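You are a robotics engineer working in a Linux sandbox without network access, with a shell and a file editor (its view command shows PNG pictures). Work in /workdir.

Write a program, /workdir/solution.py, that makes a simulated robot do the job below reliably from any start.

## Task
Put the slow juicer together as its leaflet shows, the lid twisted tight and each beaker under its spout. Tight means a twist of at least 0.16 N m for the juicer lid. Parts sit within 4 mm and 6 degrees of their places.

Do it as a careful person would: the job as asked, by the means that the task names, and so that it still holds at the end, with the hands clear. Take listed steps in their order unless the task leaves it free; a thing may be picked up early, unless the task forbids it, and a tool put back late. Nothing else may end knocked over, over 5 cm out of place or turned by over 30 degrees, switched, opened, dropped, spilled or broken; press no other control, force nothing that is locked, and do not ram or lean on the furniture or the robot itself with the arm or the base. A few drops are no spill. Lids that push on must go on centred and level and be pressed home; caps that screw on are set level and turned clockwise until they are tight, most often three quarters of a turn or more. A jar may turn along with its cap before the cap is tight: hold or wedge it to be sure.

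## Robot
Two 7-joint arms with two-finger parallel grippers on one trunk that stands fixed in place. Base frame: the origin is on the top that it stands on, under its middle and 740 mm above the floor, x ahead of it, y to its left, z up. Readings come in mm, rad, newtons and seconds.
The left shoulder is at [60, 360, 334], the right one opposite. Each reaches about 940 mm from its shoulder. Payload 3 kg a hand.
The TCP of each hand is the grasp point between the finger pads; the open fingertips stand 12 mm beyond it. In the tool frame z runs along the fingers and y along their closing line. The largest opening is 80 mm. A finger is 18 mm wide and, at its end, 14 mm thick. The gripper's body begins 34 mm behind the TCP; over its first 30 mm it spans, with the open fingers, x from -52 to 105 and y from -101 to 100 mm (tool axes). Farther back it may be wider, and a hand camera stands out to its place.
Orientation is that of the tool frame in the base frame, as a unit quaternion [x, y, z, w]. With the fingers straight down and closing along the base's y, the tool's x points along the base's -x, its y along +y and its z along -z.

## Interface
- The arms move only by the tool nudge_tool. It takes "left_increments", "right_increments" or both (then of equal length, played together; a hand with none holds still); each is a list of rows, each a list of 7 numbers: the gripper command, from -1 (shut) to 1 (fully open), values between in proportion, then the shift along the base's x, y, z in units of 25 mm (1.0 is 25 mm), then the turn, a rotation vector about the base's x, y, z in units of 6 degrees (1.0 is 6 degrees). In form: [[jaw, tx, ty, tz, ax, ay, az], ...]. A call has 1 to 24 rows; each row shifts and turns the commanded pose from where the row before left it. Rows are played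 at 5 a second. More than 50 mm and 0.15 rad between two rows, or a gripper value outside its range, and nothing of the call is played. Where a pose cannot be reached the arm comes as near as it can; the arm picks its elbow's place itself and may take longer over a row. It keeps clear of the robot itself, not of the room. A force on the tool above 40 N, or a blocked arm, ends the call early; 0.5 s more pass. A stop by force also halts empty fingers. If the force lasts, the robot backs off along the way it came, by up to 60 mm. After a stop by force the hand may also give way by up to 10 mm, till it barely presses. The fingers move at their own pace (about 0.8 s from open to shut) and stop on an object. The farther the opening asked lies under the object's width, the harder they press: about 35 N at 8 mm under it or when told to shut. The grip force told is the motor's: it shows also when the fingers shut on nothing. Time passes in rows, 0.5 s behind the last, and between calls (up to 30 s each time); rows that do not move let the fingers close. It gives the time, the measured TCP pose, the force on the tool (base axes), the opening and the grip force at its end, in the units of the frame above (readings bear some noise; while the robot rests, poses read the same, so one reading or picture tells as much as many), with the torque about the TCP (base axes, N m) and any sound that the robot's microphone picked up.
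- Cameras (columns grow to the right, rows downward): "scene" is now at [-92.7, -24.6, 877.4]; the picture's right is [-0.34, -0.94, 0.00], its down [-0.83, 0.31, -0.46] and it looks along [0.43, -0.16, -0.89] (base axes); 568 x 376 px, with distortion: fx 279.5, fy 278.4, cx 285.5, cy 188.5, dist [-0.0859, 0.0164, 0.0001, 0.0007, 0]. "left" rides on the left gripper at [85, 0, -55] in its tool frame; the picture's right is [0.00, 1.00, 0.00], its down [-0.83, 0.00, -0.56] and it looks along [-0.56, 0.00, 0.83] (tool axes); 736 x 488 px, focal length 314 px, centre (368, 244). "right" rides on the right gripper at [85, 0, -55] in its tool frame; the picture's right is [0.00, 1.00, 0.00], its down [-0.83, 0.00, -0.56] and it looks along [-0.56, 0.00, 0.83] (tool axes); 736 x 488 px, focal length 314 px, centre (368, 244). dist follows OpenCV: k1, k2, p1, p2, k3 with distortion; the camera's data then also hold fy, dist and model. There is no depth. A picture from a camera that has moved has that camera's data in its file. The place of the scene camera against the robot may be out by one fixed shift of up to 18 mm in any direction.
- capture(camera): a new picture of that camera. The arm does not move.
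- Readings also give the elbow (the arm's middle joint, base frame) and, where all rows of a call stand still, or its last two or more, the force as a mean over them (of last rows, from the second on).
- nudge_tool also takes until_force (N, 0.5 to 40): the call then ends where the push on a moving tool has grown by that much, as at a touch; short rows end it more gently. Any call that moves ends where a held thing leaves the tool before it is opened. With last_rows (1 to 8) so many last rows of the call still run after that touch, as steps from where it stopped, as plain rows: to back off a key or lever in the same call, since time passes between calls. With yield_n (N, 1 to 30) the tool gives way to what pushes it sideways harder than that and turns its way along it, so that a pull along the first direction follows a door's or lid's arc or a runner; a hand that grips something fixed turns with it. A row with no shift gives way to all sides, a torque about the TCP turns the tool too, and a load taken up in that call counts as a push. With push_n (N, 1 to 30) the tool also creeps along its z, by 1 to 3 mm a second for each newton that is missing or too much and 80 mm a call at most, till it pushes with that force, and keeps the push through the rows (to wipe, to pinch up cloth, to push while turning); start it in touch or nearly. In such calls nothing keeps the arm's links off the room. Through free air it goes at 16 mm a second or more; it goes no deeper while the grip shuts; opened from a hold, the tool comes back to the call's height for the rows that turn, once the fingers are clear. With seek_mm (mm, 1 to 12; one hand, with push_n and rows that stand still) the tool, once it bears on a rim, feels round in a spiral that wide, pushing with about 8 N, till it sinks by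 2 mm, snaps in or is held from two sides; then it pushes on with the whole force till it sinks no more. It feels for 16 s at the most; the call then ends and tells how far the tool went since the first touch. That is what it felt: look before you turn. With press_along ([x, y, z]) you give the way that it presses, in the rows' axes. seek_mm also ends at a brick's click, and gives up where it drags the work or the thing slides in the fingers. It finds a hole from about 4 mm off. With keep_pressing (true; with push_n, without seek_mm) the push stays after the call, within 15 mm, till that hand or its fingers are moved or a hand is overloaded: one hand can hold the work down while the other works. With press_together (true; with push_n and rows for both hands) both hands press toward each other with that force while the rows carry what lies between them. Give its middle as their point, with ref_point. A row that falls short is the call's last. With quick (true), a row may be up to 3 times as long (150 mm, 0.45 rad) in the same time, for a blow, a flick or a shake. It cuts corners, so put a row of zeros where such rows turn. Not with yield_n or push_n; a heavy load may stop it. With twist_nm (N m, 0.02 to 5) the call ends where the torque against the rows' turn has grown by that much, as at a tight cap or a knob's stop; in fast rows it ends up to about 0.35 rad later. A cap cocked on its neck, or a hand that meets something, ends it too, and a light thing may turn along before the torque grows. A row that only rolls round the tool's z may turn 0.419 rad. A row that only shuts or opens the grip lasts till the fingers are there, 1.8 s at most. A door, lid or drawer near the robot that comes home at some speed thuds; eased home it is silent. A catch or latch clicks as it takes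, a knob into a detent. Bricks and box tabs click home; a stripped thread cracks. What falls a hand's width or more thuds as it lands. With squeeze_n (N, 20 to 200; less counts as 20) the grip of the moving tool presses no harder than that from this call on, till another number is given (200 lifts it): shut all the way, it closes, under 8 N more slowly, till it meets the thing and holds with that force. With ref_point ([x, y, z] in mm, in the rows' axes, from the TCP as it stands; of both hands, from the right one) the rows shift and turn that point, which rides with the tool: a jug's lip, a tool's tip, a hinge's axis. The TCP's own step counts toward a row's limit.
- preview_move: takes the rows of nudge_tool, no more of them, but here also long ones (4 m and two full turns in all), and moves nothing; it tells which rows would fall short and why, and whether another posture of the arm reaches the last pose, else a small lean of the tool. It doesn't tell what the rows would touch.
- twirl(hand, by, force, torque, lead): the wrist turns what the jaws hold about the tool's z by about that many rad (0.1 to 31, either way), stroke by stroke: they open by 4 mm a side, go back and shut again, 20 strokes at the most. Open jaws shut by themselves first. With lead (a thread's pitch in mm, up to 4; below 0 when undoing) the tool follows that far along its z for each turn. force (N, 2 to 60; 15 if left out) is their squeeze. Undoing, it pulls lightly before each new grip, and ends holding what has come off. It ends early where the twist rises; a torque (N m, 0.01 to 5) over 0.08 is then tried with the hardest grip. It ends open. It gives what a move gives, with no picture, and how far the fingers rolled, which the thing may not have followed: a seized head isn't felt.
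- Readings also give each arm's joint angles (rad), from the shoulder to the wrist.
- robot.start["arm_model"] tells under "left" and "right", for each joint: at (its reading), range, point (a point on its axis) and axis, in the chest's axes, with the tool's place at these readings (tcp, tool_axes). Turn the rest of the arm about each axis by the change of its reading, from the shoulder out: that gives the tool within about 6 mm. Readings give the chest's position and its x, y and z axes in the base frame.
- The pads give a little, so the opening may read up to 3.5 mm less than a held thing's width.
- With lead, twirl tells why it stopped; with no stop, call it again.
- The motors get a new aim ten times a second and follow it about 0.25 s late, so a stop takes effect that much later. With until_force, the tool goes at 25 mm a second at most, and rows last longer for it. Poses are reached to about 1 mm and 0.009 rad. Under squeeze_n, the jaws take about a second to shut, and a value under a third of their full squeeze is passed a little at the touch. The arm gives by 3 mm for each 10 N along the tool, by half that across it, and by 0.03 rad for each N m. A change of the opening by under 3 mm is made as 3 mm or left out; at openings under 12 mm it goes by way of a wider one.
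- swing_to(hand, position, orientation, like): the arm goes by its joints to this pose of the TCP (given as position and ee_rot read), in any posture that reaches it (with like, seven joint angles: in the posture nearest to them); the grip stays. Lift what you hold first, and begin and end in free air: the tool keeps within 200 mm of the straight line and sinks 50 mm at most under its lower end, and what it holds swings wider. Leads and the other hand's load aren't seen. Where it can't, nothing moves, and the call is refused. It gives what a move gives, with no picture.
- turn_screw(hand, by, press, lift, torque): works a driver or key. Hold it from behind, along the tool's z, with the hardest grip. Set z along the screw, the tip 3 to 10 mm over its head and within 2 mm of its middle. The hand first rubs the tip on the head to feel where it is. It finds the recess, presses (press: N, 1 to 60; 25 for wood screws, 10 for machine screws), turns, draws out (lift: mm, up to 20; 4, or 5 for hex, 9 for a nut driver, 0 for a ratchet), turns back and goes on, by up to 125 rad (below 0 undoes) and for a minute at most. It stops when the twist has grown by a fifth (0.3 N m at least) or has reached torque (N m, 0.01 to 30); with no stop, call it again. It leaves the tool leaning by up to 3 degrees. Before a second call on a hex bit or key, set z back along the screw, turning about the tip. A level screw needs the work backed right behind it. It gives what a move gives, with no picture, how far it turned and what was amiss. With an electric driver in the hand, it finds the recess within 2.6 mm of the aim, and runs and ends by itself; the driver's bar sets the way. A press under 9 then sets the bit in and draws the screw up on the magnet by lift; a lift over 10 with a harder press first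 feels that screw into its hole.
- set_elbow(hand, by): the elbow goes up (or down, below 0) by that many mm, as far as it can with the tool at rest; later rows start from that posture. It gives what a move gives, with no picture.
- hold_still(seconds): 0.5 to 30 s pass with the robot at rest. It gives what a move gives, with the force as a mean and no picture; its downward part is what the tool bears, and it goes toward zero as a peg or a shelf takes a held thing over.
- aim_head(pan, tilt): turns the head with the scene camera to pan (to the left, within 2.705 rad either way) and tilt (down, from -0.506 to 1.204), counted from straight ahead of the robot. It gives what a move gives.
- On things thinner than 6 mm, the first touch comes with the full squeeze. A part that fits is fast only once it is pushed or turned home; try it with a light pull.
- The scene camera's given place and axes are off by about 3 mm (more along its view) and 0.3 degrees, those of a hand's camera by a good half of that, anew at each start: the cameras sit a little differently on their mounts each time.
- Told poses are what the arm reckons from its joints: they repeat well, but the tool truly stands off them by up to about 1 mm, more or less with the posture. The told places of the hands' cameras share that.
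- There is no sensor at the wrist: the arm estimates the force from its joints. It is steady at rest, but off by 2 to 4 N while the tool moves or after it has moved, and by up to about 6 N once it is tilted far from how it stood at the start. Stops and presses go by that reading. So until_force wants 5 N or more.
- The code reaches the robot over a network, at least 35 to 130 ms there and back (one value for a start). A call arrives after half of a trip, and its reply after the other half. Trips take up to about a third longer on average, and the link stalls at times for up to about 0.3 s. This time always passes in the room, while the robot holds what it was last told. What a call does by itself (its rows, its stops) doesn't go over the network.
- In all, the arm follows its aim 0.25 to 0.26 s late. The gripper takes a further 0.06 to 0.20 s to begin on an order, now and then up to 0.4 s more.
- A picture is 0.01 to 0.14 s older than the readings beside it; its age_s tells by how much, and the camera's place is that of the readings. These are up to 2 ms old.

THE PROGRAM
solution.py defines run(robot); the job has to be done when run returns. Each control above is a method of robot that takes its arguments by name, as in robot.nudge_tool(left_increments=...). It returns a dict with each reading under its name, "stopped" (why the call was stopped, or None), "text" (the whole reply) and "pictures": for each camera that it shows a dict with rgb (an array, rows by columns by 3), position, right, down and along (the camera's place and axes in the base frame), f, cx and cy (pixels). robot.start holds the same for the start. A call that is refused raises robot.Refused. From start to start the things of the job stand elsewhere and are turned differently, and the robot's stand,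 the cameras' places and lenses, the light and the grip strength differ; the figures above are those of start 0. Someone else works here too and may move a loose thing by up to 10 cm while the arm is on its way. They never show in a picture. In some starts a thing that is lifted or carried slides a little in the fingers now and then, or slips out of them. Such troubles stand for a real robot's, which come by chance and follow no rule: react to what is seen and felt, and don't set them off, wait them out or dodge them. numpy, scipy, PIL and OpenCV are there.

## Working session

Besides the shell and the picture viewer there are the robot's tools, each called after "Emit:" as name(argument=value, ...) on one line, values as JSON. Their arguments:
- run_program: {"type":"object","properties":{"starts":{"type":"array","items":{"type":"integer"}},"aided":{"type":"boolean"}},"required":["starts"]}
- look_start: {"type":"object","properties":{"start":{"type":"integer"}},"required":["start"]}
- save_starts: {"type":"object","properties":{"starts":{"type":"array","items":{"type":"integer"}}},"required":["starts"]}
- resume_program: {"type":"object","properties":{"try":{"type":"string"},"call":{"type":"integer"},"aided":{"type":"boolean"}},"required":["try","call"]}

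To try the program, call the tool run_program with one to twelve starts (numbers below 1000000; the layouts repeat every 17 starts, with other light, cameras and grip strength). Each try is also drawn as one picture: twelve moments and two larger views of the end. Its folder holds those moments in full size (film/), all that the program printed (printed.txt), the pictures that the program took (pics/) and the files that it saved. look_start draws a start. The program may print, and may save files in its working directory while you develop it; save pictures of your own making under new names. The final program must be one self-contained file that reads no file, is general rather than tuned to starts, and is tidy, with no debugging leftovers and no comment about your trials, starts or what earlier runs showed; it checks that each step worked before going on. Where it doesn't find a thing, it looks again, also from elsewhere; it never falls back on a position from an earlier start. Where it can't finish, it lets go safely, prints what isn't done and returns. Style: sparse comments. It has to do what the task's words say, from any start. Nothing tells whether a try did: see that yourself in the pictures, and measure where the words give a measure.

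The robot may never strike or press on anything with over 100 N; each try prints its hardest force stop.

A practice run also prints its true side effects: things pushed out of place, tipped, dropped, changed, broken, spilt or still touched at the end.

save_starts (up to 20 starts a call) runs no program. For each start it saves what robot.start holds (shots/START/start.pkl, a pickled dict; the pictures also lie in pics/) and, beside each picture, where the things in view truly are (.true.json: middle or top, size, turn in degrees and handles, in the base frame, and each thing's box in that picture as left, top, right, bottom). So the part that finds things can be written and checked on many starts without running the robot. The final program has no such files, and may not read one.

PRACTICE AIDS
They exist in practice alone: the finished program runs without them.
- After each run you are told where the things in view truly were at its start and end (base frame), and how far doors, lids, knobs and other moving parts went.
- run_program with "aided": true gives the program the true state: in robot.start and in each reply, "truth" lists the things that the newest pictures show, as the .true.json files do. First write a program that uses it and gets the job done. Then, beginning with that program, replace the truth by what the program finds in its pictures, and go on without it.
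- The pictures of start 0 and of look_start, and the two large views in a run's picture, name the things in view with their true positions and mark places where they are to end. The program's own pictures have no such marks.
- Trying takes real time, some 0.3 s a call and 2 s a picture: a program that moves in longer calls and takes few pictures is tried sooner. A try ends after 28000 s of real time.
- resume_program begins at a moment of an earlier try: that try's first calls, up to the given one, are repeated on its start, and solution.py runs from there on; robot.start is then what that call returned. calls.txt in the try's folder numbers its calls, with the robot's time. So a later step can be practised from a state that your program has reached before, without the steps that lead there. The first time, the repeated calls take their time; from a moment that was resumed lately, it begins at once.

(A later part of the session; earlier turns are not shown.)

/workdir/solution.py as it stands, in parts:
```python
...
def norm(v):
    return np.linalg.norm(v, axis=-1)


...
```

View /workdir/runs/066_start59/film.png

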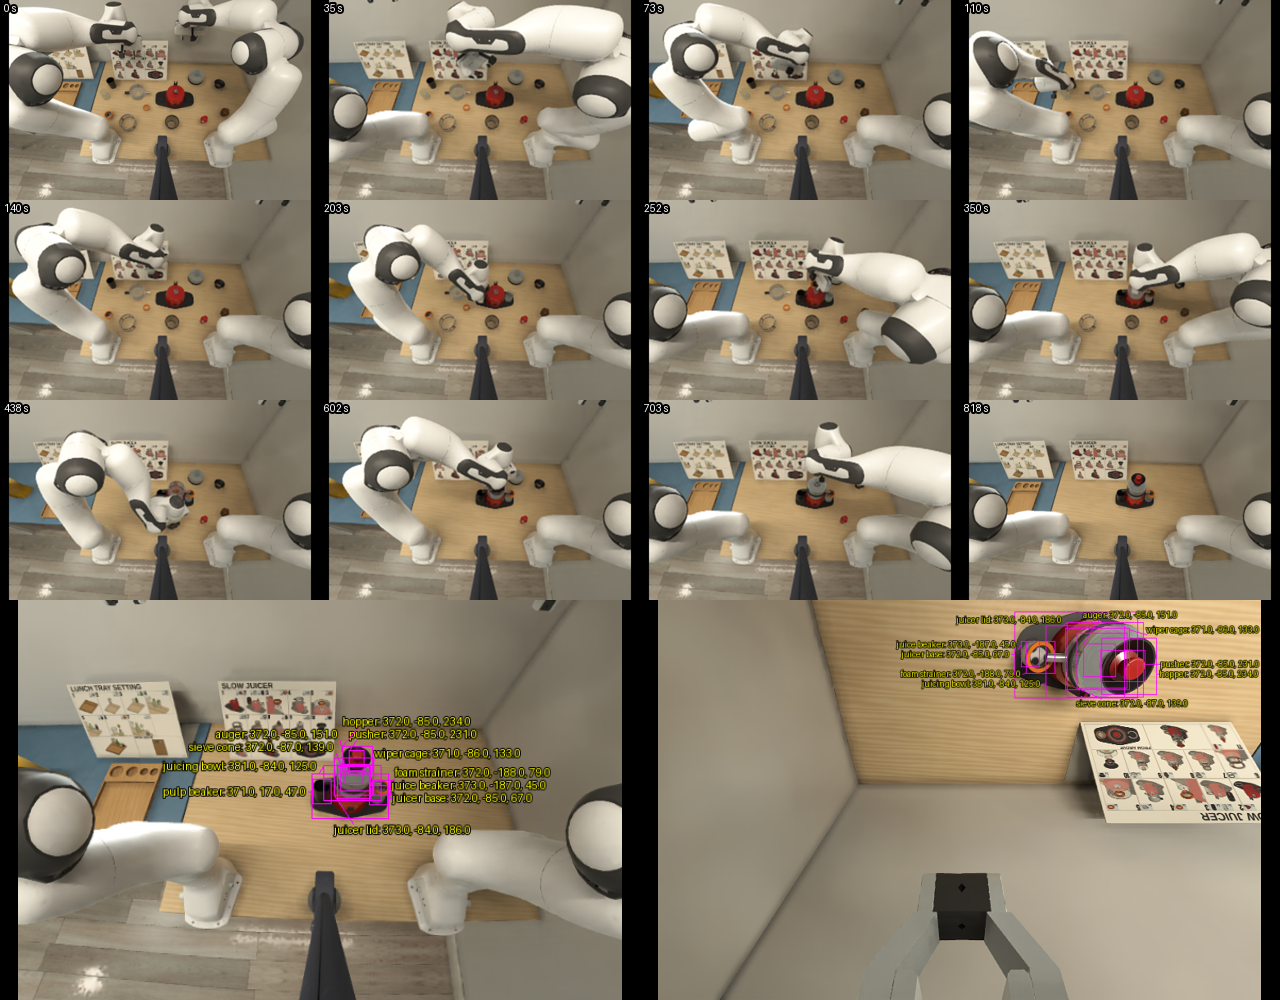

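```bash
cd /workdir && ls runs/066_start59 runs/066_start59/film; cat runs/066_start59/printed.txt; grep -n -i "stop" runs/066_start59/calls.txt | head
```

```text
runs/066_start59:
calls.txt
film
film.png
pics
printed.txt
solution.py

runs/066_start59/film:
00_0s.png
01_35s.png
02_73s.png
03_110s.png
04_140s.png
05_203s.png
06_252s.png
07_350s.png
08_438s.png
09_602s.png
10_703s.png
11_818s.png
auger: it has been moved
the juicer is assembled
```

```bash
cd /workdir && head -5 runs/066_start59/calls.txt; awk '{print $0}' runs/066_start59/calls.txt | cut -c1-200 | sed -n '1,629p' | awk '{$1="";$2="";print}' | cut -c1-40 | sort | uniq -c | sort -rn | head -20
```

```text
1 2.1 s swing_to
2 4.3 s swing_to
3 4.4 s capture
4 5.8 s swing_to
5 5.9 s capture
    322   s nudge_tool
    179   s swing_to
    103   s capture
     25   s preview_move
```

```bash
cd /workdir && sed -n 1685,2157p solution.py
```

```text
# ---------------------------------------------------------------- the job

TOUCH = 6.0
SQUEEZE = 25.0
# How high over its seat a held part may stay: the squashed seal, the lid till turned, the hopper on the fingertips.
PROUD = {"seal": 9.0, "lid": 5.5, "hopper": 9.0}
AUGER_WINDOW = 9.5 * DEG
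THREAD_DEPTH, THREAD_TURN = 3.3, np.pi
TIGHT = 0.25


def pressing(force):
    return {"push_n": force, "press_along": [0, 0, -1]}


class Job:
    def __init__(self, robot):
        self.parts = juicer_parts()
        self.base = self.parts["base"]
        self.rig = Rig(robot, list(self.parts.values()))
        self.scene = Scene(self.rig, self.parts)
        self.as_picked = None
        self.lid = "off"

    def seat_of(self, part):
        """Where a part belongs, about centred on its host."""
        host = self.parts[part.host]
        off = (self.scene.fitted[host].position - host.seat) * (0.7, 0.7, 0)
        return self.base.pose @ upright(part.seat + off)

    def held_pose(self, part):
        hand, grasp = self.scene.carried[part]
        return self.rig.pose(hand) @ grasp.tool.inverse

    def feels(self, hand, grip):
        """Whether the fingers are on a part."""
        if grip.kind == "soft":
            return self.rig.read(hand, "grasp_force") > 0.6
        return grip.fits(self.rig.read(hand, "opening"))

    def close(self, hand, grip):
        """Takes hold. Returns whether the fingers meet the part."""
        opening = {"soft": grip.width - 8, "inside": grip.width + 9}.get(grip.kind, 0)
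        self.rig.set_jaws(hand, opening, SQUEEZE if grip.kind == "across" else 200)
        return self.feels(hand, grip)

    def miss(self, part, why):
        """Makes a part's supposed place count for less when it is looked for again."""
        self.scene.missed[part].append(part.pose)
        return Lost(why)

    def check_place(self, part, planned, hand):
        """Looks whether a part still stands where its grip was planned, and returns the view."""
        scene = self.scene
        view = scene.look(hand)
        if agreement([view], part, part.pose, others=scene.around(part))[1] > 0.25 and not scene.spot(part, view):
            raise self.miss(part, "it is not where it was seen")
        if apart(part.pose, planned) > 10 or abs(wrap(part.pose.yaw - planned.yaw)) > 12 * DEG:
            raise Trouble("it has been moved")
        return view

    def rise(self, way):
        if self.rig.glide(way.hand, way.bend, step=10):
            self.rig.glide(way.hand, way.bend, step=10)
        self.rig.glide(way.hand, Pose(way.tool.position + way.offset, way.tool.axes), step=25)

    def approach(self, part, way, opening):
        """Brings a hand over a part, and looks whether it and its neighbours are still in their places."""
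        rig, scene = self.rig, self.scene
        rig.park(other_hand(way.hand))
        rig.set_jaws(way.hand, opening)
        if not rig.enter(way):
            raise Trouble("the arm found no way to it")
        neighbours = [(other.name, other.pose) for other in scene.around(part)]
        scene.review(self.check_place(part, part.pose, way.hand), [part])
        if any(apart(self.parts[name].pose, pose) > 10 for name, pose in neighbours):
            raise Trouble("something near it has been moved")

    def grip(self, part, plan):
        rig, scene, way, grasp = self.rig, self.scene, plan.take, plan.grasp
        hand, planned = way.hand, part.pose
        self.approach(part, way, grasp.grip.opening())
        try:
            for last in (False, True):
                for _ in range(2):
                    way.tool = part.pose @ grasp.tool
                    goal = way.tool if last else way.bend
                    if not rig.glide(hand, goal, step=8, until_force=TOUCH) or apart(rig.pose(hand), goal) < 2:
                        break
                    self.check_place(part, planned, hand)
                if apart(rig.pose(hand), goal) > 3:
                    raise Lost("the hand was stopped on its way down")
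                if not last:
                    self.check_place(part, planned, hand)
            if not scene.stands(part, scene.look(hand)):
                self.check_place(part, planned, hand)
            if not self.close(hand, grasp.grip):
                rig.set_jaws(hand, grasp.grip.opening())
                raise self.miss(part, "the fingers did not get hold of it")
        except Trouble:
            rig.failed.append((hand, way.tool))
            if rig.pose(hand).position[2] < way.bend.position[2] + 5:
                self.rise(way)
            raise
        self.as_picked = grasp
        scene.carried[part] = hand, Grasp(grasp.grip, part.pose.inverse @ rig.pose(hand))
        rig.load[hand] = placed_spheres(rig.pose(hand).inverse @ part.pose, part_spheres(part))
        part.pose = None

    def check_hold(self, part):
        """Looks at a carried part, and returns the view."""
        hand, grasp = self.scene.carried[part]
        view = self.scene.look(hand)
        if not self.feels(hand, grasp.grip):
            self.put_out_of_hand(part, upright(at_height(self.held_pose(part).position, 0)))
            raise Lost("it slipped out of the fingers")
        self.scene.see_hold(part, view)
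        return view

    def put_out_of_hand(self, part, pose):
        hand, _ = self.scene.carried.pop(part)
        self.rig.load[hand] = NOTHING
        part.pose = pose

    def regard_as(self, part, shape):
        """Takes a carried part for another of its shapes, so that it is put down that way."""
        hand, grasp = self.scene.carried[part]
        self.scene.carried[part] = hand, turned_into(shape, part, grasp)
        self.as_picked = turned_into(shape, part, self.as_picked)
        part.assume(shape)

    def bring(self, part, pose, **options):
        hand, grasp = self.scene.carried[part]
        return self.rig.glide(hand, pose @ grasp.tool, **options)

    def centre(self, part, pose):
        """Takes out what is left of the tool's level error."""
        hand, _ = self.scene.carried[part]
        for _ in range(2):
            error = (pose.position - self.held_pose(part).position) * (1, 1, 0)
            if 0.25 < norm(error) < 4:
                self.rig.glide(hand, Pose(error) @ self.rig.aim[hand], until_force=TOUCH)

    def lower(self, part, pose):
        """Lowers a part till it bears. Returns how far it then stands above the pose."""
        hand, _ = self.scene.carried[part]
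        self.rig.lift(hand, pose.position[2] - 3 - self.held_pose(part).position[2], step=4, until_force=TOUCH)
        return self.held_pose(part).position[2] - pose.position[2]

    def let_go(self, part, rise):
        hand, grasp = self.scene.carried[part]
        pose = self.held_pose(part)
        self.rig.lift(hand, 0.7)
        released = grasp.grip.opening(releasing=True)
        # A ring held from inside jumps if the fingers leave it at once.
        steps = 6 if grasp.grip.kind == "inside" and released else 1
        for opening in np.linspace(self.rig.jaw[hand], released, steps + 1)[1:]:
            self.rig.set_jaws(hand, opening)
        self.put_out_of_hand(part, upright(pose.position, pose.yaw * bool(part.period)))
        self.rig.lift(hand, rise, step=15)

    def put_back(self, part, way):
        self.rig.glide(way.hand, way.bend, step=25)
        self.rig.glide(way.hand, way.tool, step=4, until_force=TOUCH)
        self.let_go(part, 0)
        self.rise(way)

    def set_aside(self, part, spots=()):
        """Puts a carried part down on one of the spots, or else on any open one."""
        rig, scene = self.rig, self.scene
        for places in [*spots, *open_spots(rig, part)[:8]]:
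            hand, grasp = scene.carried[part]
            ways = ways_to_table(rig, hand, grasp, places) or ways_to_table(rig, hand, self.as_picked, places)
            way = next((way for _, way in ways[:2] if rig.enter(way)), None)
            if not way:
                continue
            scene.review(self.check_hold(part), [])
            if post_gap(places[0].position[None], np.array([part.radius]), rig.posts(rig.parts)) < 8:
                continue
            if not rig.glide(hand, way.tool.raised(25), step=8, until_force=TOUCH):
                rig.glide(hand, way.tool.raised(-3), step=4, until_force=TOUCH)
            height = rig.pose(hand).position[2] - way.tool.position[2]
            if height < 22:
                self.let_go(part, CARRY_HEIGHT - height)
                part.pose = upright(at_height(part.pose.position, 0), part.pose.yaw)
                if part.lying:
                    scene.find(part, part.pose.position)
                return
            rig.lift(hand, CARRY_HEIGHT - height, step=20)
        raise Trouble("there is no place to put it down")

    def hover(self, part):
        """Brings a carried part centred over its seat. Returns its pose in the seat and the height of the way's top."""
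        rig, scene = self.rig, self.scene
        hand, _ = scene.carried[part]
        confirmed = False
        for _ in range(4):
            seat = self.seat_of(part)
            ways = ways_to_seat(rig, part, hand, scene.carried[part][1], seat, list(scene.fitted))[:3]
            pose, way = next((pair for pair in ways if rig.enter(pair[1])), (None, None))
            if not way:
                raise Trouble("the arm found no way to its seat")
            turn, top = seat.inverse @ pose, way.offset[2]
            tops = [post[3] for post in rig.posts(scene.fitted)
                    if norm(post[:2] - seat.position[:2]) < post[2] + part.posts[0][2]]
            for height in (top, min(max(tops) - seat.position[2] + 14, top)):
                if height < top - 1:
                    self.bring(part, pose.raised(height), step=8, until_force=TOUCH)
                if not (scene.base_stays(self.check_hold(part)) or confirmed):
                    break
                pose = self.seat_of(part) @ turn
            else:
                self.bring(part, pose.raised(height), step=4, until_force=TOUCH)
                self.centre(part, pose)
                return pose, top
            rig.lift(hand, seat.position[2] + top - self.held_pose(part).position[2], step=20)
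            confirmed = scene.follow_base(hand)
        raise Trouble("the base does not stay where it is seen")

    def insert(self, part, pose):
        """Lowers a part into its seat, feeling round the aim if it bears too early. Returns whether it is down."""
        hand, grasp = self.scene.carried[part]
        changes = [upright((0, 0, 0), angle * DEG) for angle in (2.5, -2.5) if part.name == "bowl"]
        if grasp.grip.kind != "soft":
            changes += [upright(1.5 * rot(2, angle * DEG)[0]) for angle in (0, 180, 90, 270)]
        for change in changes:
            if self.lower(part, pose) < PROUD.get(part.name, 2.5):
                return True
            self.rig.lift(hand, 4)
            aim = (pose @ change).raised(self.held_pose(part).position[2] - pose.position[2])
            self.bring(part, aim, until_force=TOUCH)
            self.centre(part, aim)
        return self.lower(part, pose) < PROUD.get(part.name, 2.5)

    def mesh_auger(self, part, pose):
        """Tries turns till the auger drops over the shaft, then centres it in its play. Returns whether it is down."""
        hand, _ = self.scene.carried[part]

        def drops(angle):
            turned = pose @ upright((0, 0, 0), -angle)
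            self.rig.lift(hand, pose.position[2] + 18 - self.held_pose(part).position[2], step=8)
            self.bring(part, turned.raised(18))
            self.centre(part, turned)
            return self.lower(part, turned) < 4

        self.bring(part, pose.raised(18), step=8, until_force=TOUCH)
        angles = np.array([10, 25, 40, 55, 70]) * DEG
        results = [drops(angles[0])]
        for angle in angles[1:]:
            results.append(drops(angle))
            if results[-1] != results[0]:
                break
        else:
            return results[0]
        low, high = angle - 15 * DEG, angle
        for _ in range(2):
            middle = (low + high) / 2
            low, high = (middle, high) if drops(middle) == results[0] else (low, middle)
        return drops((low + high) / 2 + (-AUGER_WINDOW if results[0] else AUGER_WINDOW))

    def roll(self, hand, angle, **options):
        tool = self.rig.aim[hand]
        self.rig.glide(hand, Pose(tool.position, rot(2, angle) @ tool.axes), **options)

    def tighten(self, part):
        """Turns the lid clockwise under a light push till its twist has risen; one that stays high is turned back."""
        rig = self.rig
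        hand, grasp = self.scene.carried[part]
        down = max(self.seat_of(part).position[2], self.held_pose(part).position[2] - THREAD_DEPTH)
        turned, rolled, firm = 0.0, 0.0, False
        free, twists = [rig.read(hand, "torque")[2]], []
        self.lid = "on the thread"
        while not firm and turned < 3 * THREAD_TURN:
            step = (20 if turned < 0.75 * THREAD_TURN else 8) * DEG
            posts = rig.posts(other for other in rig.parts if other not in self.scene.fitted)
            if roll_room(rig, hand, rig.joints(hand)[None], posts)[0] < step:
                rig.lift(hand, 1)
                rig.set_jaws(hand, grasp.grip.opening(releasing=True))
                self.roll(hand, min(rolled, 2.0), turn_step=0.3)
                rig.lift(hand, -1)
                rolled = max(rolled - 2.0, 0)
                if not self.close(hand, grasp.grip):
                    return
            self.roll(hand, -step, turn_step=0.07, **pressing(5))
            turned, rolled = turned + step, rolled + step
            twists.append(rig.read(hand, "torque")[2])
            height = self.held_pose(part).position[2] - down
            if height > 1:
                free.append(twists[-1])
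            firm = turned > 1.08 * THREAD_TURN and np.mean(twists[-3:]) - np.median(free) > TIGHT
        if firm and height < 1.5:
            self.lid = "tight"
        else:
            self.roll(hand, rolled, turn_step=0.1, **pressing(2))
            self.lid = "off"

    def seat(self, part):
        """Brings a carried part into its seat. Returns how far the hand has to rise from there."""
        hand, _ = self.scene.carried[part]
        for _ in range(3):
            pose, top = self.hover(part)
            if self.mesh_auger(part, pose) if part.name == "auger" else self.insert(part, pose):
                return top
            self.rig.lift(hand, pose.position[2] + top - self.held_pose(part).position[2], step=10)
        raise Trouble("it does not go into its seat")

    def judge(self, part, view, tolerance, least=0.33):
        """Measures a part on the juicer and counts it as fitted if it sits right. Returns whether it shows there."""
        seat = self.seat_of(part)
        seen = self.scene.see_on_juicer(part, seat, view, least)
        if seen:
            part.pose, place = levelled(part, seen), self.base.pose.inverse @ seen
            turn = wrap(place.yaw, part.period) if part.period else 0
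            sits = apart(seen, seat) < tolerance and max(place.lean, abs(turn)) < 1.4 * tolerance * DEG
            if sits and (part.name != "lid" or self.lid == "tight"):
                self.scene.fitted[part] = place
        return seen is not None

    def finish(self, part, rise, tolerance):
        """Tightens the lid, lets go of a seated part and checks it."""
        hand, _ = self.scene.carried[part]
        if part.name == "lid":
            self.tighten(part)
        tool = self.rig.pose(hand)
        self.let_go(part, min(rise, 70))
        view = self.scene.look(hand)
        self.rig.lift(hand, max(rise - 70, 0))
        if not self.scene.base_stays(view):
            self.scene.follow_base(hand)
        if not self.judge(part, view, tolerance):
            raise Lost("it is not seen in its seat")
        if part not in self.scene.fitted:
            self.rig.failed.append((hand, tool))
            raise Trouble("it does not sit right")

    def recover(self, part, tolerance):
        """Looks for a part in its seat, if it was last known near there, and else on the table."""
        seat = self.seat_of(part)
        if not part.lying and norm((part.pose.position - seat.position)[:2]) < 80:
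            for view in islice(self.scene.looks_round(seat.point(part.height * UP), 230), 2):
                if self.judge(part, view, tolerance, least=0.44):
                    return
        self.scene.find(part, part.pose.position)

    def stroke(self, way, start, end):
        """Draws the fingertips over a part's back between two distances along a way. Returns whether they held."""
        rig, hand = self.rig, way.hand

        def at(distance, height):
            return Pose(way.bend.position - distance * way.stretch / norm(way.stretch), way.tool.axes).raised(height)

        rig.glide(hand, at(start, 22), step=8, until_force=TOUCH)
        rig.glide(hand, at(start, -20), step=2, until_force=TOUCH)
        for distance in np.linspace(start, end, int((end - start) / 13) + 1)[1:]:
            height = rig.pose(hand).position[2] - way.tool.position[2]
            goal = at(distance, height)
            if abs(height) > 18 or rig.glide(hand, goal, step=4, until_force=2 * TOUCH, **pressing(TOUCH)):
                return False
        rig.lift(hand, 22 - height, step=8)
        return True

    def drag_clear(self, part):
        """Slides or rolls a lying part out of a spot where no grip on it is clear."""
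        way = part.on_side and plan_drag(self.rig, part)
        if not way:
            raise self.miss(part, "no grip on it is clear")
        length = norm(way.stretch)
        lengthwise = abs(way.stretch @ part.pose.axes[:, 0]) > length / 2
        self.approach(part, way, 0)
        self.rig.failed.append((way.hand, way.tool))
        # A part that rolls goes half as far as the fingertips.
        rolling = [(done - 7, done + 21) for done in np.arange(0, length - 7, 14)]
        for start, end in [(0, length)] if lengthwise else rolling:
            if not self.stroke(way, start, end):
                break
        self.rig.lift(way.hand, way.tool.position[2] + way.offset[2] - self.rig.pose(way.hand).position[2], step=10)
        self.scene.find(part, way.tool.position)

    def move(self, part, tolerance):
        """Takes a part to its seat, or to a spot from which it can be brought there."""
        rig, scene = self.rig, self.scene
        if part.lying:
            plan = plan_raising(rig, part, scene.shapes[part])
        else:
            plan = plan_move(rig, part, self.seat_of(part), list(scene.fitted))
        if not plan:
            return self.drag_clear(part)
        self.grip(part, plan)
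        if part.name == "lid" and self.lid != "off":
            return self.finish(part, plan.take.offset[2], tolerance)
        self.rise(plan.take)
        self.check_hold(part)
        if plan.grasp.grip.kind == "knob" and apart(scene.carried[part][1].tool, plan.grasp.tool) > 4.5:
            self.put_back(part, plan.take)
            raise Lost("it slid in the fingers")
        if plan.shape:
            self.regard_as(part, plan.shape)
        if plan.places:
            return self.set_aside(part, [plan.places])
        self.finish(part, self.seat(part), tolerance)

    def back_off(self, subject, trouble):
        print(f"{subject}: {trouble}")
        for hand in HANDS:
            self.rig.rise_clear(hand)

    def persist(self, step):
        for _ in range(2):
            try:
                return step()
            except Trouble as trouble:
                self.back_off(step.__name__, trouble)
        return step()

    def install(self, part):
        lost = False
        for attempt in range(24):
            tolerance = 2.8 if attempt < 5 else 4.0
            try:
                if part in self.scene.carried:
                    self.check_hold(part)
                    self.set_aside(part)
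                elif lost:
                    self.recover(part, tolerance)
                else:
                    self.move(part, tolerance)
                lost = False
            except Trouble as trouble:
                self.back_off(part.name, trouble)
                lost = isinstance(trouble, Lost)
            if part in self.scene.fitted:
                return
        raise Failure(f"the {part.name} could not be put in its place")

    def inspect(self):
        """The parts on the outside that no longer show in their seats."""
        scene = self.scene
        doubtful = [self.parts[name] for name in ("pulp", "strainer", "lid", "hopper", "pusher")]
        for view in islice(scene.looks_round(self.base.pose.point(170 * UP), 330), 4):
            doubtful = [part for part in doubtful if not scene.stands(part, view, blind=False)]
            if not doubtful:
                break
        return doubtful

    def withdraw(self):
        """Puts down whatever is still held, and takes both arms to their rest."""
        for part in list(self.scene.carried):
            with suppress(Trouble):
                self.set_aside(part)
            if part in self.scene.carried:
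                self.lower(part, Pose(np.zeros(3)))
                self.let_go(part, CARRY_HEIGHT)
        for hand in HANDS:
            with suppress(Trouble):
                self.rig.rise_clear(hand)
                self.rig.park(hand)

    def run(self):
        doubtful = []
        try:
            self.persist(self.scene.survey)
            for part in list(self.parts.values())[1:]:
                self.install(part)
            doubtful = self.persist(self.inspect)
        except (Trouble, Failure) as trouble:
            print(f"stopped: {trouble}")
        self.withdraw()
        missing = [part.name for part in self.parts.values() if part not in self.scene.fitted or part in doubtful]
        print("not in place: " + ", ".join(missing) if missing else "the juicer is assembled")


def run(robot):
    Job(robot).run()
```

Emit:
run_program(starts=[62,63,64,65,66,67,68], aided=false)

```text
start 62: the program ran to its end; ended at 885 s after 677 calls; force stops 0; side effects: none; picture: runs/067_start62/film.png
truly, at the start (base frame, mm): juicer base middle [269.0, -146.0, 67.0], turned 173.0 degrees; juice beaker middle [318.0, 35.0, 38.0], turned -176.0 degrees; foam strainer middle [296.0, 242.0, 12.0], turned 62.0 degrees; pulp beaker middle [372.0, 353.0, 40.0], turned 58.0 degrees; shaft seal middle [99.0, 243.0, 5.0], turned -14.0 degrees; wiper cage middle [156.0, 62.0, 29.0], turned 57.0 degrees; pusher middle [384.0, -555.0, 41.0], turned -22.0 degrees; sieve cone middle [235.0, -340.0, 35.0], turned 108.0 degrees; auger middle [277.0, -498.0, 37.0], turned -153.0 degrees; juicing bowl middle [440.0, 90.0, 25.0], turned -90.0 degrees; hopper middle [368.0, -696.0, 18.0], turned 172.0 degrees; juicer lid middle [585.0, -401.0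, 46.0], turned 68.0 degrees; juicer leaflet middle [630.0, 10.0, 133.0], turned -89.0 degrees
truly, at the end (base frame, mm): juicer base middle [269.0, -146.0, 67.0], turned 173.0 degrees; juice beaker middle [167.0, -132.0, 45.0], turned -32.0 degrees; foam strainer middle [168.0, -133.0, 79.0], turned 85.0 degrees; pulp beaker middle [370.0, -160.0, 47.0], turned 67.0 degrees; wiper cage middle [270.0, -147.0, 133.0], turned -9.0 degrees; pusher middle [269.0, -147.0, 231.0], turned 75.0 degrees; sieve cone middle [270.0, -146.0, 139.0], turned 159.0 degrees; auger middle [269.0, -146.0, 151.0], turned 111.0 degrees; juicing bowl middle [269.0, -155.0, 125.0], turned 172.0 degrees; hopper middle [269.0, -146.0, 234.0], turned 14.0 degrees; juicer lid middle [270.0, -147.0, 186.0], turned -2.0 degrees
the juicer is assembled

start 63: the program ran to its end; ended at 890 s after 663 calls; force stops 0; side effects: none; picture: runs/067_start63/film.png
truly, at the start (base frame, mm): juicer base middle [381.0, -190.0, 67.0], turned -97.0 degrees; juice beaker middle [429.0, 297.0, 38.0], turned -62.0 degrees; foam strainer middle [112.0, 210.0, 12.0], turned -1.0 degrees; pulp beaker middle [317.0, 355.0, 40.0], turned -62.0 degrees; shaft seal middle [217.0, -44.0, 5.0], turned 10.0 degrees; wiper cage middle [293.0, 119.0, 29.0], turned -88.0 degrees; pusher middle [256.0, -580.0, 41.0], turned 94.0 degrees; sieve cone middle [164.0, -213.0, 35.0], turned -53.0 degrees; auger middle [275.0, -476.0, 37.0], turned 105.0 degrees; juicing bowl middle [437.0, 113.0, 25.0], turned -92.0 degrees; hopper middle [551.0, -589.0, 18.0], turned 156.0 degrees; juicer lid middle [409.0, -439.0, 46.0], turned 162.0 degrees; juicer leaflet middle [626.0, 76.0,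 133.0], turned -88.0 degrees
truly, at the end (base frame, mm): juicer base middle [381.0, -190.0, 67.0], turned -97.0 degrees; juice beaker middle [371.0, -292.0, 45.0], turned 67.0 degrees; foam strainer middle [370.0, -292.0, 79.0], turned -37.0 degrees; pulp beaker middle [393.0, -90.0, 47.0], turned 21.0 degrees; shaft seal middle [380.0, -190.0, 109.0], turned -12.0 degrees; wiper cage middle [381.0, -191.0, 133.0], turned -97.0 degrees; pusher middle [382.0, -190.0, 231.0], turned -177.0 degrees; sieve cone middle [380.0, -190.0, 139.0], turned -15.0 degrees; auger middle [381.0, -190.0, 151.0], turned 81.0 degrees; juicing bowl middle [389.0, -190.0, 125.0], turned -98.0 degrees; hopper middle [381.0, -189.0, 234.0], turned -156.0 degrees; juicer lid middle [381.0, -189.0, 186.0], turned 96.0 degrees
auger: it slipped out of the fingers
auger: it slid in the fingers
the juicer is assembled

start 64: the program ran to its end; ended at 953 s after 733 calls; force stops 0; side effects: none; picture: runs/067_start64/film.png
truly, at the start (base frame, mm): juicer base middle [321.0, -223.0, 67.0], turned -2.0 degrees; juice beaker middle [313.0, 26.0, 38.0], turned -117.0 degrees; foam strainer middle [173.0, 229.0, 12.0], turned -22.0 degrees; pulp beaker middle [244.0, 341.0, 40.0], turned 13.0 degrees; shaft seal middle [296.0, 181.0, 5.0], turned 177.0 degrees; wiper cage middle [147.0, -41.0, 29.0], turned 148.0 degrees; sieve cone middle [201.0, -391.0, 35.0], turned 143.0 degrees; juicing bowl middle [440.0, 90.0, 25.0], turned -90.0 degrees; hopper middle [466.0, -634.0, 18.0], turned 135.0 degrees; juicer lid middle [518.0, -436.0, 46.0], turned 59.0 degrees; juicer leaflet middle [627.0, 99.0, 133.0], turned -89.0 degrees
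truly, at the end (base frame, mm): juicer base middle [321.0, -223.0, 67.0], turned -2.0 degrees; juice beaker middle [422.0, -226.0, 45.0], turned -88.0 degrees; foam strainer middle [423.0, -226.0, 79.0], turned 7.0 degrees; pulp beaker middle [219.0, -220.0, 47.0], turned 101.0 degrees; shaft seal middle [321.0, -224.0, 109.0], turned 77.0 degrees; wiper cage middle [320.0, -223.0, 133.0], turned 178.0 degrees; pusher middle [321.0, -224.0, 231.0], turned -177.0 degrees; sieve cone middle [320.0, -225.0, 139.0], turned 130.0 degrees; auger middle [321.0, -223.0, 151.0], turned 58.0 degrees; juicing bowl middle [320.0, -216.0, 125.0], turned -3.0 degrees; hopper middle [321.0, -223.0, 234.0], turned 178.0 degrees; juicer lid middle [320.0, -224.0, 186.0], turned -34.0 degrees
seal: it slipped out of the fingers
seal: the hand was stopped on its way down
seal: the hand was stopped on its way down
the juicer is assembled

start 65: the program ran to its end; ended at 832 s after 654 calls; force stops 0; side effects: none; picture: runs/067_start65/film.png
truly, at the start (base frame, mm): juicer base middle [366.0, 23.0, 67.0], turned -89.0 degrees; juice beaker middle [374.0, 451.0, 38.0], turned 155.0 degrees; foam strainer middle [154.0, 236.0, 12.0], turned 22.0 degrees; pulp beaker middle [264.0, 487.0, 40.0], turned -5.0 degrees; shaft seal middle [224.0, -84.0, 5.0], turned 47.0 degrees; wiper cage middle [304.0, 313.0, 29.0], turned 88.0 degrees; pusher middle [465.0, -421.0, 41.0], turned 24.0 degrees; sieve cone middle [168.0, 57.0, 35.0], turned 47.0 degrees; auger middle [189.0, -217.0, 37.0], turned -130.0 degrees; juicing bowl middle [440.0, 290.0, 25.0], turned -90.0 degrees; hopper middle [277.0, -419.0, 18.0], turned -72.0 degrees; juicer lid middle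 [475.0, -246.0, 46.0], turned 77.0 degrees; juicer leaflet middle [628.0, 278.0, 133.0], turned -89.0 degrees
truly, at the end (base frame, mm): juicer base middle [366.0, 23.0, 67.0], turned -89.0 degrees; juice beaker middle [368.0, -79.0, 45.0], turned -128.0 degrees; foam strainer middle [367.0, -80.0, 79.0], turned -22.0 degrees; pulp beaker middle [364.0, 125.0, 47.0], turned 99.0 degrees; wiper cage middle [365.0, 24.0, 133.0], turned 90.0 degrees; pusher middle [366.0, 23.0, 231.0], turned 23.0 degrees; sieve cone middle [366.0, 24.0, 139.0], turned -14.0 degrees; auger middle [366.0, 23.0, 151.0], turned -148.0 degrees; juicing bowl middle [374.0, 24.0, 125.0], turned -90.0 degrees; hopper middle [366.0, 24.0, 234.0], turned 15.0 degrees; juicer lid middle [366.0, 24.0, 186.0], turned 31.0 degrees
pulp: it slipped out of the fingers
the juicer is assembled

start 66: the program ran to its end; ended at 787 s after 614 calls; force stops 0; side effects: none; picture: runs/067_start66/film.png
truly, at the start (base frame, mm): juicer base middle [411.0, -170.0, 67.0], turned -100.0 degrees; juice beaker middle [451.0, 267.0, 38.0], turned -1.0 degrees; foam strainer middle [166.0, 102.0, 12.0], turned -179.0 degrees; pulp beaker middle [349.0, 260.0, 40.0], turned 122.0 degrees; shaft seal middle [130.0, -53.0, 5.0], turned -174.0 degrees; wiper cage middle [142.0, 203.0, 29.0], turned 87.0 degrees; pusher middle [394.0, -682.0, 41.0], turned 1.0 degrees; sieve cone middle [290.0, -447.0, 35.0], turned -163.0 degrees; auger middle [139.0, -158.0, 37.0], turned -73.0 degrees; juicing bowl middle [401.0, 99.0, 25.0], turned -92.0 degrees; hopper middle [606.0, -520.0, 18.0], turned 73.0 degrees; juicer lid middle [466.0, -467.0, 46.0], turned -180.0 degrees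; juicer leaflet middle [636.0, 85.0, 133.0], turned -90.0 degrees
truly, at the end (base frame, mm): juicer base middle [412.0, -170.0, 67.0], turned -100.0 degrees; juice beaker middle [394.0, -270.0, 45.0], turned 95.0 degrees; foam strainer middle [395.0, -270.0, 79.0], turned 170.0 degrees; pulp beaker middle [430.0, -71.0, 47.0], turned -114.0 degrees; shaft seal middle [412.0, -171.0, 109.0], turned -97.0 degrees; wiper cage middle [413.0, -171.0, 133.0], turned 79.0 degrees; pusher middle [412.0, -170.0, 231.0], turned 156.0 degrees; sieve cone middle [412.0, -171.0, 139.0], turned 140.0 degrees; auger middle [411.0, -171.0, 151.0], turned -101.0 degrees; juicing bowl middle [420.0, -171.0, 125.0], turned -101.0 degrees; hopper middle [412.0, -170.0, 234.0], turned 106.0 degrees; juicer lid middle [412.0, -170.0, 186.0], turned -177.0 degrees
the juicer is assembled

start 67: the program ran to its end; ended at 921 s after 744 calls; force stops 0; side effects: none; picture: runs/067_start67/film.png
truly, at the start (base frame, mm): juicer base middle [423.0, -76.0, 67.0], turned -94.0 degrees; juice beaker middle [255.0, 364.0, 38.0], turned 57.0 degrees; foam strainer middle [70.0, 227.0, 12.0], turned 15.0 degrees; pulp beaker middle [388.0, 442.0, 40.0], turned -26.0 degrees; shaft seal middle [185.0, -112.0, 5.0], turned 10.0 degrees; wiper cage middle [190.0, 156.0, 29.0], turned -106.0 degrees; pusher middle [208.0, -308.0, 41.0], turned 22.0 degrees; sieve cone middle [179.0, -9.0, 35.0], turned -169.0 degrees; auger middle [320.0, -308.0, 37.0], turned 156.0 degrees; juicing bowl middle [407.0, 217.0, 25.0], turned -93.0 degrees; juicer lid middle [467.0, -374.0, 46.0], turned 17.0 degrees; juicer leaflet middle [636.0, 185.0, 133.0], turned -90.0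 degrees
truly, at the end (base frame, mm): juicer base middle [423.0, -76.0, 67.0], turned -94.0 degrees; juice beaker middle [416.0, -179.0, 45.0], turned -6.0 degrees; foam strainer middle [416.0, -179.0, 79.0], turned -61.0 degrees; pulp beaker middle [429.0, 27.0, 47.0], turned -105.0 degrees; shaft seal middle [422.0, -76.0, 109.0], turned 158.0 degrees; wiper cage middle [424.0, -77.0, 133.0], turned -93.0 degrees; pusher middle [422.0, -75.0, 231.0], turned 18.0 degrees; sieve cone middle [422.0, -76.0, 139.0], turned -141.0 degrees; auger middle [423.0, -76.0, 151.0], turned 87.0 degrees; juicing bowl middle [431.0, -76.0, 125.0], turned -94.0 degrees; hopper middle [422.0, -75.0, 234.0], turned 40.0 degrees; juicer lid middle [423.0, -75.0, 186.0], turned -60.0 degrees
auger: it has been moved
lid: it slipped out of the fingers
the juicer is assembled

start 68: the program ran to its end; ended at 1106 s after 867 calls; force stops 0; side effects: none; picture: runs/067_start68/film.png
truly, at the start (base frame, mm): juicer base middle [359.0, -185.0, 67.0], turned -90.0 degrees; juice beaker middle [476.0, 270.0, 38.0], turned -67.0 degrees; foam strainer middle [169.0, 264.0, 12.0], turned -3.0 degrees; pulp beaker middle [323.0, 280.0, 40.0], turned 107.0 degrees; shaft seal middle [107.0, -72.0, 5.0], turned 42.0 degrees; wiper cage middle [210.0, 137.0, 29.0], turned -166.0 degrees; sieve cone middle [165.0, -249.0, 35.0], turned -173.0 degrees; juicing bowl middle [383.0, 113.0, 25.0], turned -85.0 degrees; hopper middle [607.0, -465.0, 18.0], turned 50.0 degrees; juicer lid middle [437.0, -428.0, 46.0], turned 122.0 degrees; juicer leaflet middle [636.0, 85.0, 133.0], turned -90.0 degrees
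truly, at the end (base frame, mm): juicer base middle [359.0, -185.0, 67.0], turned -90.0 degrees; juice beaker middle [359.0, -287.0, 45.0], turned 40.0 degrees; foam strainer middle [360.0, -287.0, 79.0], turned -74.0 degrees; pulp beaker middle [360.0, -84.0, 47.0], turned -164.0 degrees; shaft seal middle [359.0, -186.0, 109.0], turned 2.0 degrees; wiper cage middle [359.0, -186.0, 133.0], turned 96.0 degrees; pusher middle [360.0, -184.0, 231.0], turned -36.0 degrees; sieve cone middle [359.0, -188.0, 139.0], turned -121.0 degrees; auger middle [360.0, -185.0, 151.0], turned -30.0 degrees; juicing bowl middle [368.0, -184.0, 125.0], turned -92.0 degrees; hopper middle [360.0, -184.0, 234.0], turned 22.0 degrees; juicer lid middle [360.0, -184.0, 186.0], turned 59.0 degrees
seal: the left arm stopped in row 5 (left hand): the held thing left the tool; the commanded pose is now the measured one
seal: it slipped out of the fingers
auger: it slipped out of the fingers
lid: it does not sit right
the juicer is assembled
```

```bash
cd /workdir && cp solution.py /tmp/solution_067.py && rm -rf /tmp/src_067 && cp -r src /tmp/src_067 && cat > dev/ends.py <<'EOF'
import re, sys, numpy as np
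Z = {"juice beaker":45,"pulp beaker":47,"foam strainer":79,"juicing bowl":125,"shaft seal":109,"wiper cage":133,"sieve cone":139,"auger":151,"juicer lid":186,"hopper":234,"pusher":231}
for line in open(sys.argv[1]):
    if not line.strip(): continue
    start, rest = line.split(":",1)
    T = {m[0].strip():(np.array(eval(m[1])), float(m[2])) for m in re.findall(r"([a-z ]+) middle (\[.*?\]), turned (-?[\d.]+)", rest)}
    b, a = T.pop("juicer base"); a = np.radians(a)
    R = np.array([[np.cos(a), np.sin(a)], [-np.sin(a), np.cos(a)]])
    errs = {}
    for n,(p,t) in T.items():
        loc = R @ (p-b)[:2]
        if n == "juicing bowl":
            tt = np.radians(t) - a
            loc = loc - 7.7*np.array([-np.sin(tt), np.cos(tt)])
        want = {"juice beaker":(102,0),"foam strainer":(102,0),"pulp beaker":(-102,0)}.get(n,(0,0))
        errs[n] = np.linalg.norm([*(loc-want), p[2]-Z[n]])
    w = max(errs, key=errs.get)
    wrap = lambda x,p: (x+p/2)%p-p/2
    print(start, "n=%d worst %.1f mm (%s)"%(len(errs), errs[w], w), "bowl turn %.0f"%wrap(T["juicing bowl"][1]-np.degrees(a),360), "cage turn %.0f"%wrap(T["wiper cage"][1]-np.degrees(a),180), "lid z", T["juicer lid"][0][2])
EOF
cat > /tmp/ends1.txt <<'EOF'
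59: juicer base middle [372.0, -85.0, 67.0], turned -90.0 degrees; juice beaker middle [373.0, -187.0, 45.0], turned -19.0 degrees; foam strainer middle [372.0, -188.0, 79.0], turned -72.0 degrees; pulp beaker middle [371.0, 17.0, 47.0], turned -25.0 degrees; shaft seal middle [372.0, -86.0, 109.0], turned -169.0 degrees; wiper cage middle [371.0, -86.0, 133.0], turned -88.0 degrees; pusher middle [372.0, -85.0, 231.0], turned -110.0 degrees; sieve cone middle [372.0, -87.0, 139.0], turned -91.0 degrees; auger middle [372.0, -85.0, 151.0], turned -31.0 degrees; juicing bowl middle [381.0, -84.0, 125.0], turned -91.0 degrees; hopper middle [372.0, -85.0, 234.0], turned 58.0 degrees; juicer lid middle [373.0, -84.0, 186.0], turned -167.0 degrees
60: juicer base middle [372.0, 15.0, 67.0], turned -90.0 degrees; juice beaker middle [372.0, -87.0, 45.0], turned -46.0 degrees; foam strainer middle [373.0, -88.0, 79.0], turned -49.0 degrees; pulp beaker middle [371.0, 117.0, 47.0], turned 98.0 degrees; wiper cage middle [370.0, 16.0, 133.0], turned 90.0 degrees; pusher middle [372.0, 16.0, 231.0], turned -103.0 degrees; sieve cone middle [371.0, 15.0, 139.0], turned -108.0 degrees; auger middle [372.0, 15.0, 151.0], turned -92.0 degrees; juicing bowl middle [380.0, 16.0, 125.0], turned -92.0 degrees; hopper middle [372.0, 16.0, 234.0], turned -73.0 degrees; juicer lid middle [372.0, 16.0, 186.0], turned -2.0 degrees
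61: juicer base middle [408.0, -181.0, 67.0], turned 90.0 degrees; juice beaker middle [408.0, -79.0, 45.0], turned 50.0 degrees; foam strainer middle [408.0, -78.0, 79.0], turned 56.0 degrees; pulp beaker middle [408.0, -283.0, 47.0], turned 105.0 degrees; shaft seal middle [408.0, -181.0, 109.0], turned 157.0 degrees; wiper cage middle [409.0, -181.0, 133.0], turned -90.0 degrees; pusher middle [407.0, -183.0, 231.0], turned 98.0 degrees; sieve cone middle [408.0, -181.0, 139.0], turned -17.0 degrees; auger middle [408.0, -181.0, 151.0], turned -151.0 degrees; juicing bowl middle [400.0, -182.0, 125.0], turned 89.0 degrees; hopper middle [407.0, -182.0, 234.0], turned 115.0 degrees; juicer lid middle [408.0, -182.0, 186.0], turned 163.0 degrees
62: juicer base middle [269.0, -146.0, 67.0], turned 173.0 degrees; juice beaker middle [167.0, -132.0, 45.0], turned -32.0 degrees; foam strainer middle [168.0, -133.0, 79.0], turned 85.0 degrees; pulp beaker middle [370.0, -160.0, 47.0], turned 67.0 degrees; wiper cage middle [270.0, -147.0, 133.0], turned -9.0 degrees; pusher middle [269.0, -147.0, 231.0], turned 75.0 degrees; sieve cone middle [270.0, -146.0, 139.0], turned 159.0 degrees; auger middle [269.0, -146.0, 151.0], turned 111.0 degrees; juicing bowl middle [269.0, -155.0, 125.0], turned 172.0 degrees; hopper middle [269.0, -146.0, 234.0], turned 14.0 degrees; juicer lid middle [270.0, -147.0, 186.0], turned -2.0 degrees
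63: juicer base middle [381.0, -190.0, 67.0], turned -97.0 degrees; juice beaker middle [371.0, -292.0, 45.0], turned 67.0 degrees; foam strainer middle [370.0, -292.0, 79.0], turned -37.0 degrees; pulp beaker middle [393.0, -90.0, 47.0], turned 21.0 degrees; shaft seal middle [380.0, -190.0, 109.0], turned -12.0 degrees; wiper cage middle [381.0, -191.0, 133.0], turned -97.0 degrees; pusher middle [382.0, -190.0, 231.0], turned -177.0 degrees; sieve cone middle [380.0, -190.0, 139.0], turned -15.0 degrees; auger middle [381.0, -190.0, 151.0], turned 81.0 degrees; juicing bowl middle [389.0, -190.0, 125.0], turned -98.0 degrees; hopper middle [381.0, -189.0, 234.0], turned -156.0 degrees; juicer lid middle [381.0, -189.0, 186.0], turned 96.0 degrees
64: juicer base middle [321.0, -223.0, 67.0], turned -2.0 degrees; juice beaker middle [422.0, -226.0, 45.0], turned -88.0 degrees; foam strainer middle [423.0, -226.0, 79.0], turned 7.0 degrees; pulp beaker middle [219.0, -220.0, 47.0], turned 101.0 degrees; shaft seal middle [321.0, -224.0, 109.0], turned 77.0 degrees; wiper cage middle [320.0, -223.0, 133.0], turned 178.0 degrees; pusher middle [321.0, -224.0, 231.0], turned -177.0 degrees; sieve cone middle [320.0, -225.0, 139.0], turned 130.0 degrees; auger middle [321.0, -223.0, 151.0], turned 58.0 degrees; juicing bowl middle [320.0, -216.0, 125.0], turned -3.0 degrees; hopper middle [321.0, -223.0, 234.0], turned 178.0 degrees; juicer lid middle [320.0, -224.0, 186.0], turned -34.0 degrees
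65: juicer base middle [366.0, 23.0, 67.0], turned -89.0 degrees; juice beaker middle [368.0, -79.0, 45.0], turned -128.0 degrees; foam strainer middle [367.0, -80.0, 79.0], turned -22.0 degrees; pulp beaker middle [364.0, 125.0, 47.0], turned 99.0 degrees; wiper cage middle [365.0, 24.0, 133.0], turned 90.0 degrees; pusher middle [366.0, 23.0, 231.0], turned 23.0 degrees; sieve cone middle [366.0, 24.0, 139.0], turned -14.0 degrees; auger middle [366.0, 23.0, 151.0], turned -148.0 degrees; juicing bowl middle [374.0, 24.0, 125.0], turned -90.0 degrees; hopper middle [366.0, 24.0, 234.0], turned 15.0 degrees; juicer lid middle [366.0, 24.0, 186.0], turned 31.0 degrees
66: juicer base middle [412.0, -170.0, 67.0], turned -100.0 degrees; juice beaker middle [394.0, -270.0, 45.0], turned 95.0 degrees; foam strainer middle [395.0, -270.0, 79.0], turned 170.0 degrees; pulp beaker middle [430.0, -71.0, 47.0], turned -114.0 degrees; shaft seal middle [412.0, -171.0, 109.0], turned -97.0 degrees; wiper cage middle [413.0, -171.0, 133.0], turned 79.0 degrees; pusher middle [412.0, -170.0, 231.0], turned 156.0 degrees; sieve cone middle [412.0, -171.0, 139.0], turned 140.0 degrees; auger middle [411.0, -171.0, 151.0], turned -101.0 degrees; juicing bowl middle [420.0, -171.0, 125.0], turned -101.0 degrees; hopper middle [412.0, -170.0, 234.0], turned 106.0 degrees; juicer lid middle [412.0, -170.0, 186.0], turned -177.0 degrees
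67: juicer base middle [423.0, -76.0, 67.0], turned -94.0 degrees; juice beaker middle [416.0, -179.0, 45.0], turned -6.0 degrees; foam strainer middle [416.0, -179.0, 79.0], turned -61.0 degrees; pulp beaker middle [429.0, 27.0, 47.0], turned -105.0 degrees; shaft seal middle [422.0, -76.0, 109.0], turned 158.0 degrees; wiper cage middle [424.0, -77.0, 133.0], turned -93.0 degrees; pusher middle [422.0, -75.0, 231.0], turned 18.0 degrees; sieve cone middle [422.0, -76.0, 139.0], turned -141.0 degrees; auger middle [423.0, -76.0, 151.0], turned 87.0 degrees; juicing bowl middle [431.0, -76.0, 125.0], turned -94.0 degrees; hopper middle [422.0, -75.0, 234.0], turned 40.0 degrees; juicer lid middle [423.0, -75.0, 186.0], turned -60.0 degrees
68: juicer base middle [359.0, -185.0, 67.0], turned -90.0 degrees; juice beaker middle [359.0, -287.0, 45.0], turned 40.0 degrees; foam strainer middle [360.0, -287.0, 79.0], turned -74.0 degrees; pulp beaker middle [360.0, -84.0, 47.0], turned -164.0 degrees; shaft seal middle [359.0, -186.0, 109.0], turned 2.0 degrees; wiper cage middle [359.0, -186.0, 133.0], turned 96.0 degrees; pusher middle [360.0, -184.0, 231.0], turned -36.0 degrees; sieve cone middle [359.0, -188.0, 139.0], turned -121.0 degrees; auger middle [360.0, -185.0, 151.0], turned -30.0 degrees; juicing bowl middle [368.0, -184.0, 125.0], turned -92.0 degrees; hopper middle [360.0, -184.0, 234.0], turned 22.0 degrees; juicer lid middle [360.0, -184.0, 186.0], turned 59.0 degrees
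EOF
python dev/ends.py /tmp/ends1.txt; cat src/dbg*; cat dev/final.py
```

```text
59 n=11 worst 2.0 mm (sieve cone) bowl turn -1 cage turn 2 lid z 186.0
60 n=10 worst 2.2 mm (wiper cage) bowl turn -2 cage turn 0 lid z 186.0
61 n=11 worst 2.2 mm (pusher) bowl turn -1 cage turn 0 lid z 186.0
62 n=10 worst 1.7 mm (juice beaker) bowl turn -1 cage turn -2 lid z 186.0
63 n=11 worst 2.5 mm (juice beaker) bowl turn -1 cage turn 0 lid z 186.0
64 n=11 worst 2.2 mm (sieve cone) bowl turn -1 cage turn 0 lid z 186.0
65 n=10 worst 1.4 mm (wiper cage) bowl turn -1 cage turn -1 lid z 186.0
66 n=11 worst 1.5 mm (pulp beaker) bowl turn -1 cage turn -1 lid z 186.0
67 n=11 worst 1.7 mm (pulp beaker) bowl turn 0 cage turn 1 lid z 186.0
68 n=11 worst 3.0 mm (sieve cone) bowl turn -2 cage turn 6 lid z 186.0


import pickle
np.set_printoptions(precision=1, suppress=True, linewidth=200)
NAMES={'juice beaker':'juice','pulp beaker':'pulp','foam strainer':'strainer','juicing bowl':'bowl','shaft seal':'seal','wiper cage':'cage','sieve cone':'sieve','auger':'auger','juicer lid':'lid','hopper':'hopper','pusher':'pusher','juicer base':'base','juicer leaflet':'leaflet'}
TRUE = {}
PICS = []


def debug(*a):
    with open("debug.txt", "a") as f:
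        print(*[round(float(v), 2) if isinstance(v, float) else v for v in a], file=f)


def note_picture(reply, rig, hand):
    PICS.append(1)
    for t in reply.get('truth') or []:
        if t['name'] in NAMES:
            P = upright([*t['centre'][:2], t['centre'][2] - t['size'][2] / 2], t['yaw'] * DEG); P.tilt = t['tilt']
            if 'bowl' in t['name']: P.position = P.point([0, -7.7, 0])
            TRUE[NAMES[t['name']]] = P
    with open('looks.pkl', 'ab') as f:
        pickle.dump({'hand': hand, 'state': {k: v for k, v in rig.state.items() if k.startswith(HANDS)}, 'time': rig.state['time'], 'truth': reply.get('truth')}, f)


def note(tag, part, pose, *more):
    T = TRUE.get(part.name); e = []
    if T and pose:
        e = ['err', pose.position - T.position] + (['yaw', wrap(pose.yaw - T.yaw, part.period) / DEG] if part.period else []) + (['tilt', T.tilt] if T.tilt else [])
    elif pose: e = [pose.position]
    debug(' ', len(PICS), tag, part.name, *e, *(['lean', pose.lean / DEG] if pose and pose.lean > .005 else []), *more)


def truly(part):
    if part.name in TRUE and 'base' in TRUE:
        P = TRUE['base'].inverse @ TRUE[part.name]
        return 'truly', P.position - part.seat, round(float(P.yaw / DEG), 1)


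def debug_stop(control, arguments, reply):
    if reply.get("stopped") and "as much as was as" not in reply["stopped"]:
        debug("STOP", control, {k: v for k, v in arguments.items() if "incr" not in k}, [v[0] for k, v in arguments.items() if "incr" in k], reply["stopped"][:200], reply["time"])
import sys,re,numpy as np
for run in sys.argv[1:]:
    L=open(f'/workdir/runs/{run}/debug.txt').read().splitlines()
    tw=[l.split() for l in L if l.startswith('twist')]
    out=[]
    for l in L:
        if l.startswith('PLACE'):
            m=re.search(r"array\(\[(.*?)\]",l)
            if m: out.append('%s %.1f'%(l.split()[1][:4],np.linalg.norm([float(x) for x in m[1].split(',')])))
    print(run,' '.join(out),'| twist',' '.join(f'{float(t[1]):.0f}:{t[2]}' for t in tw[2:3]+tw[-3:]))
    for l in L:
        if re.match('TROUBLE|STOP|SLIP|refused|swing|no route|way barred|stopped',l): print('    ',l[:170])
```

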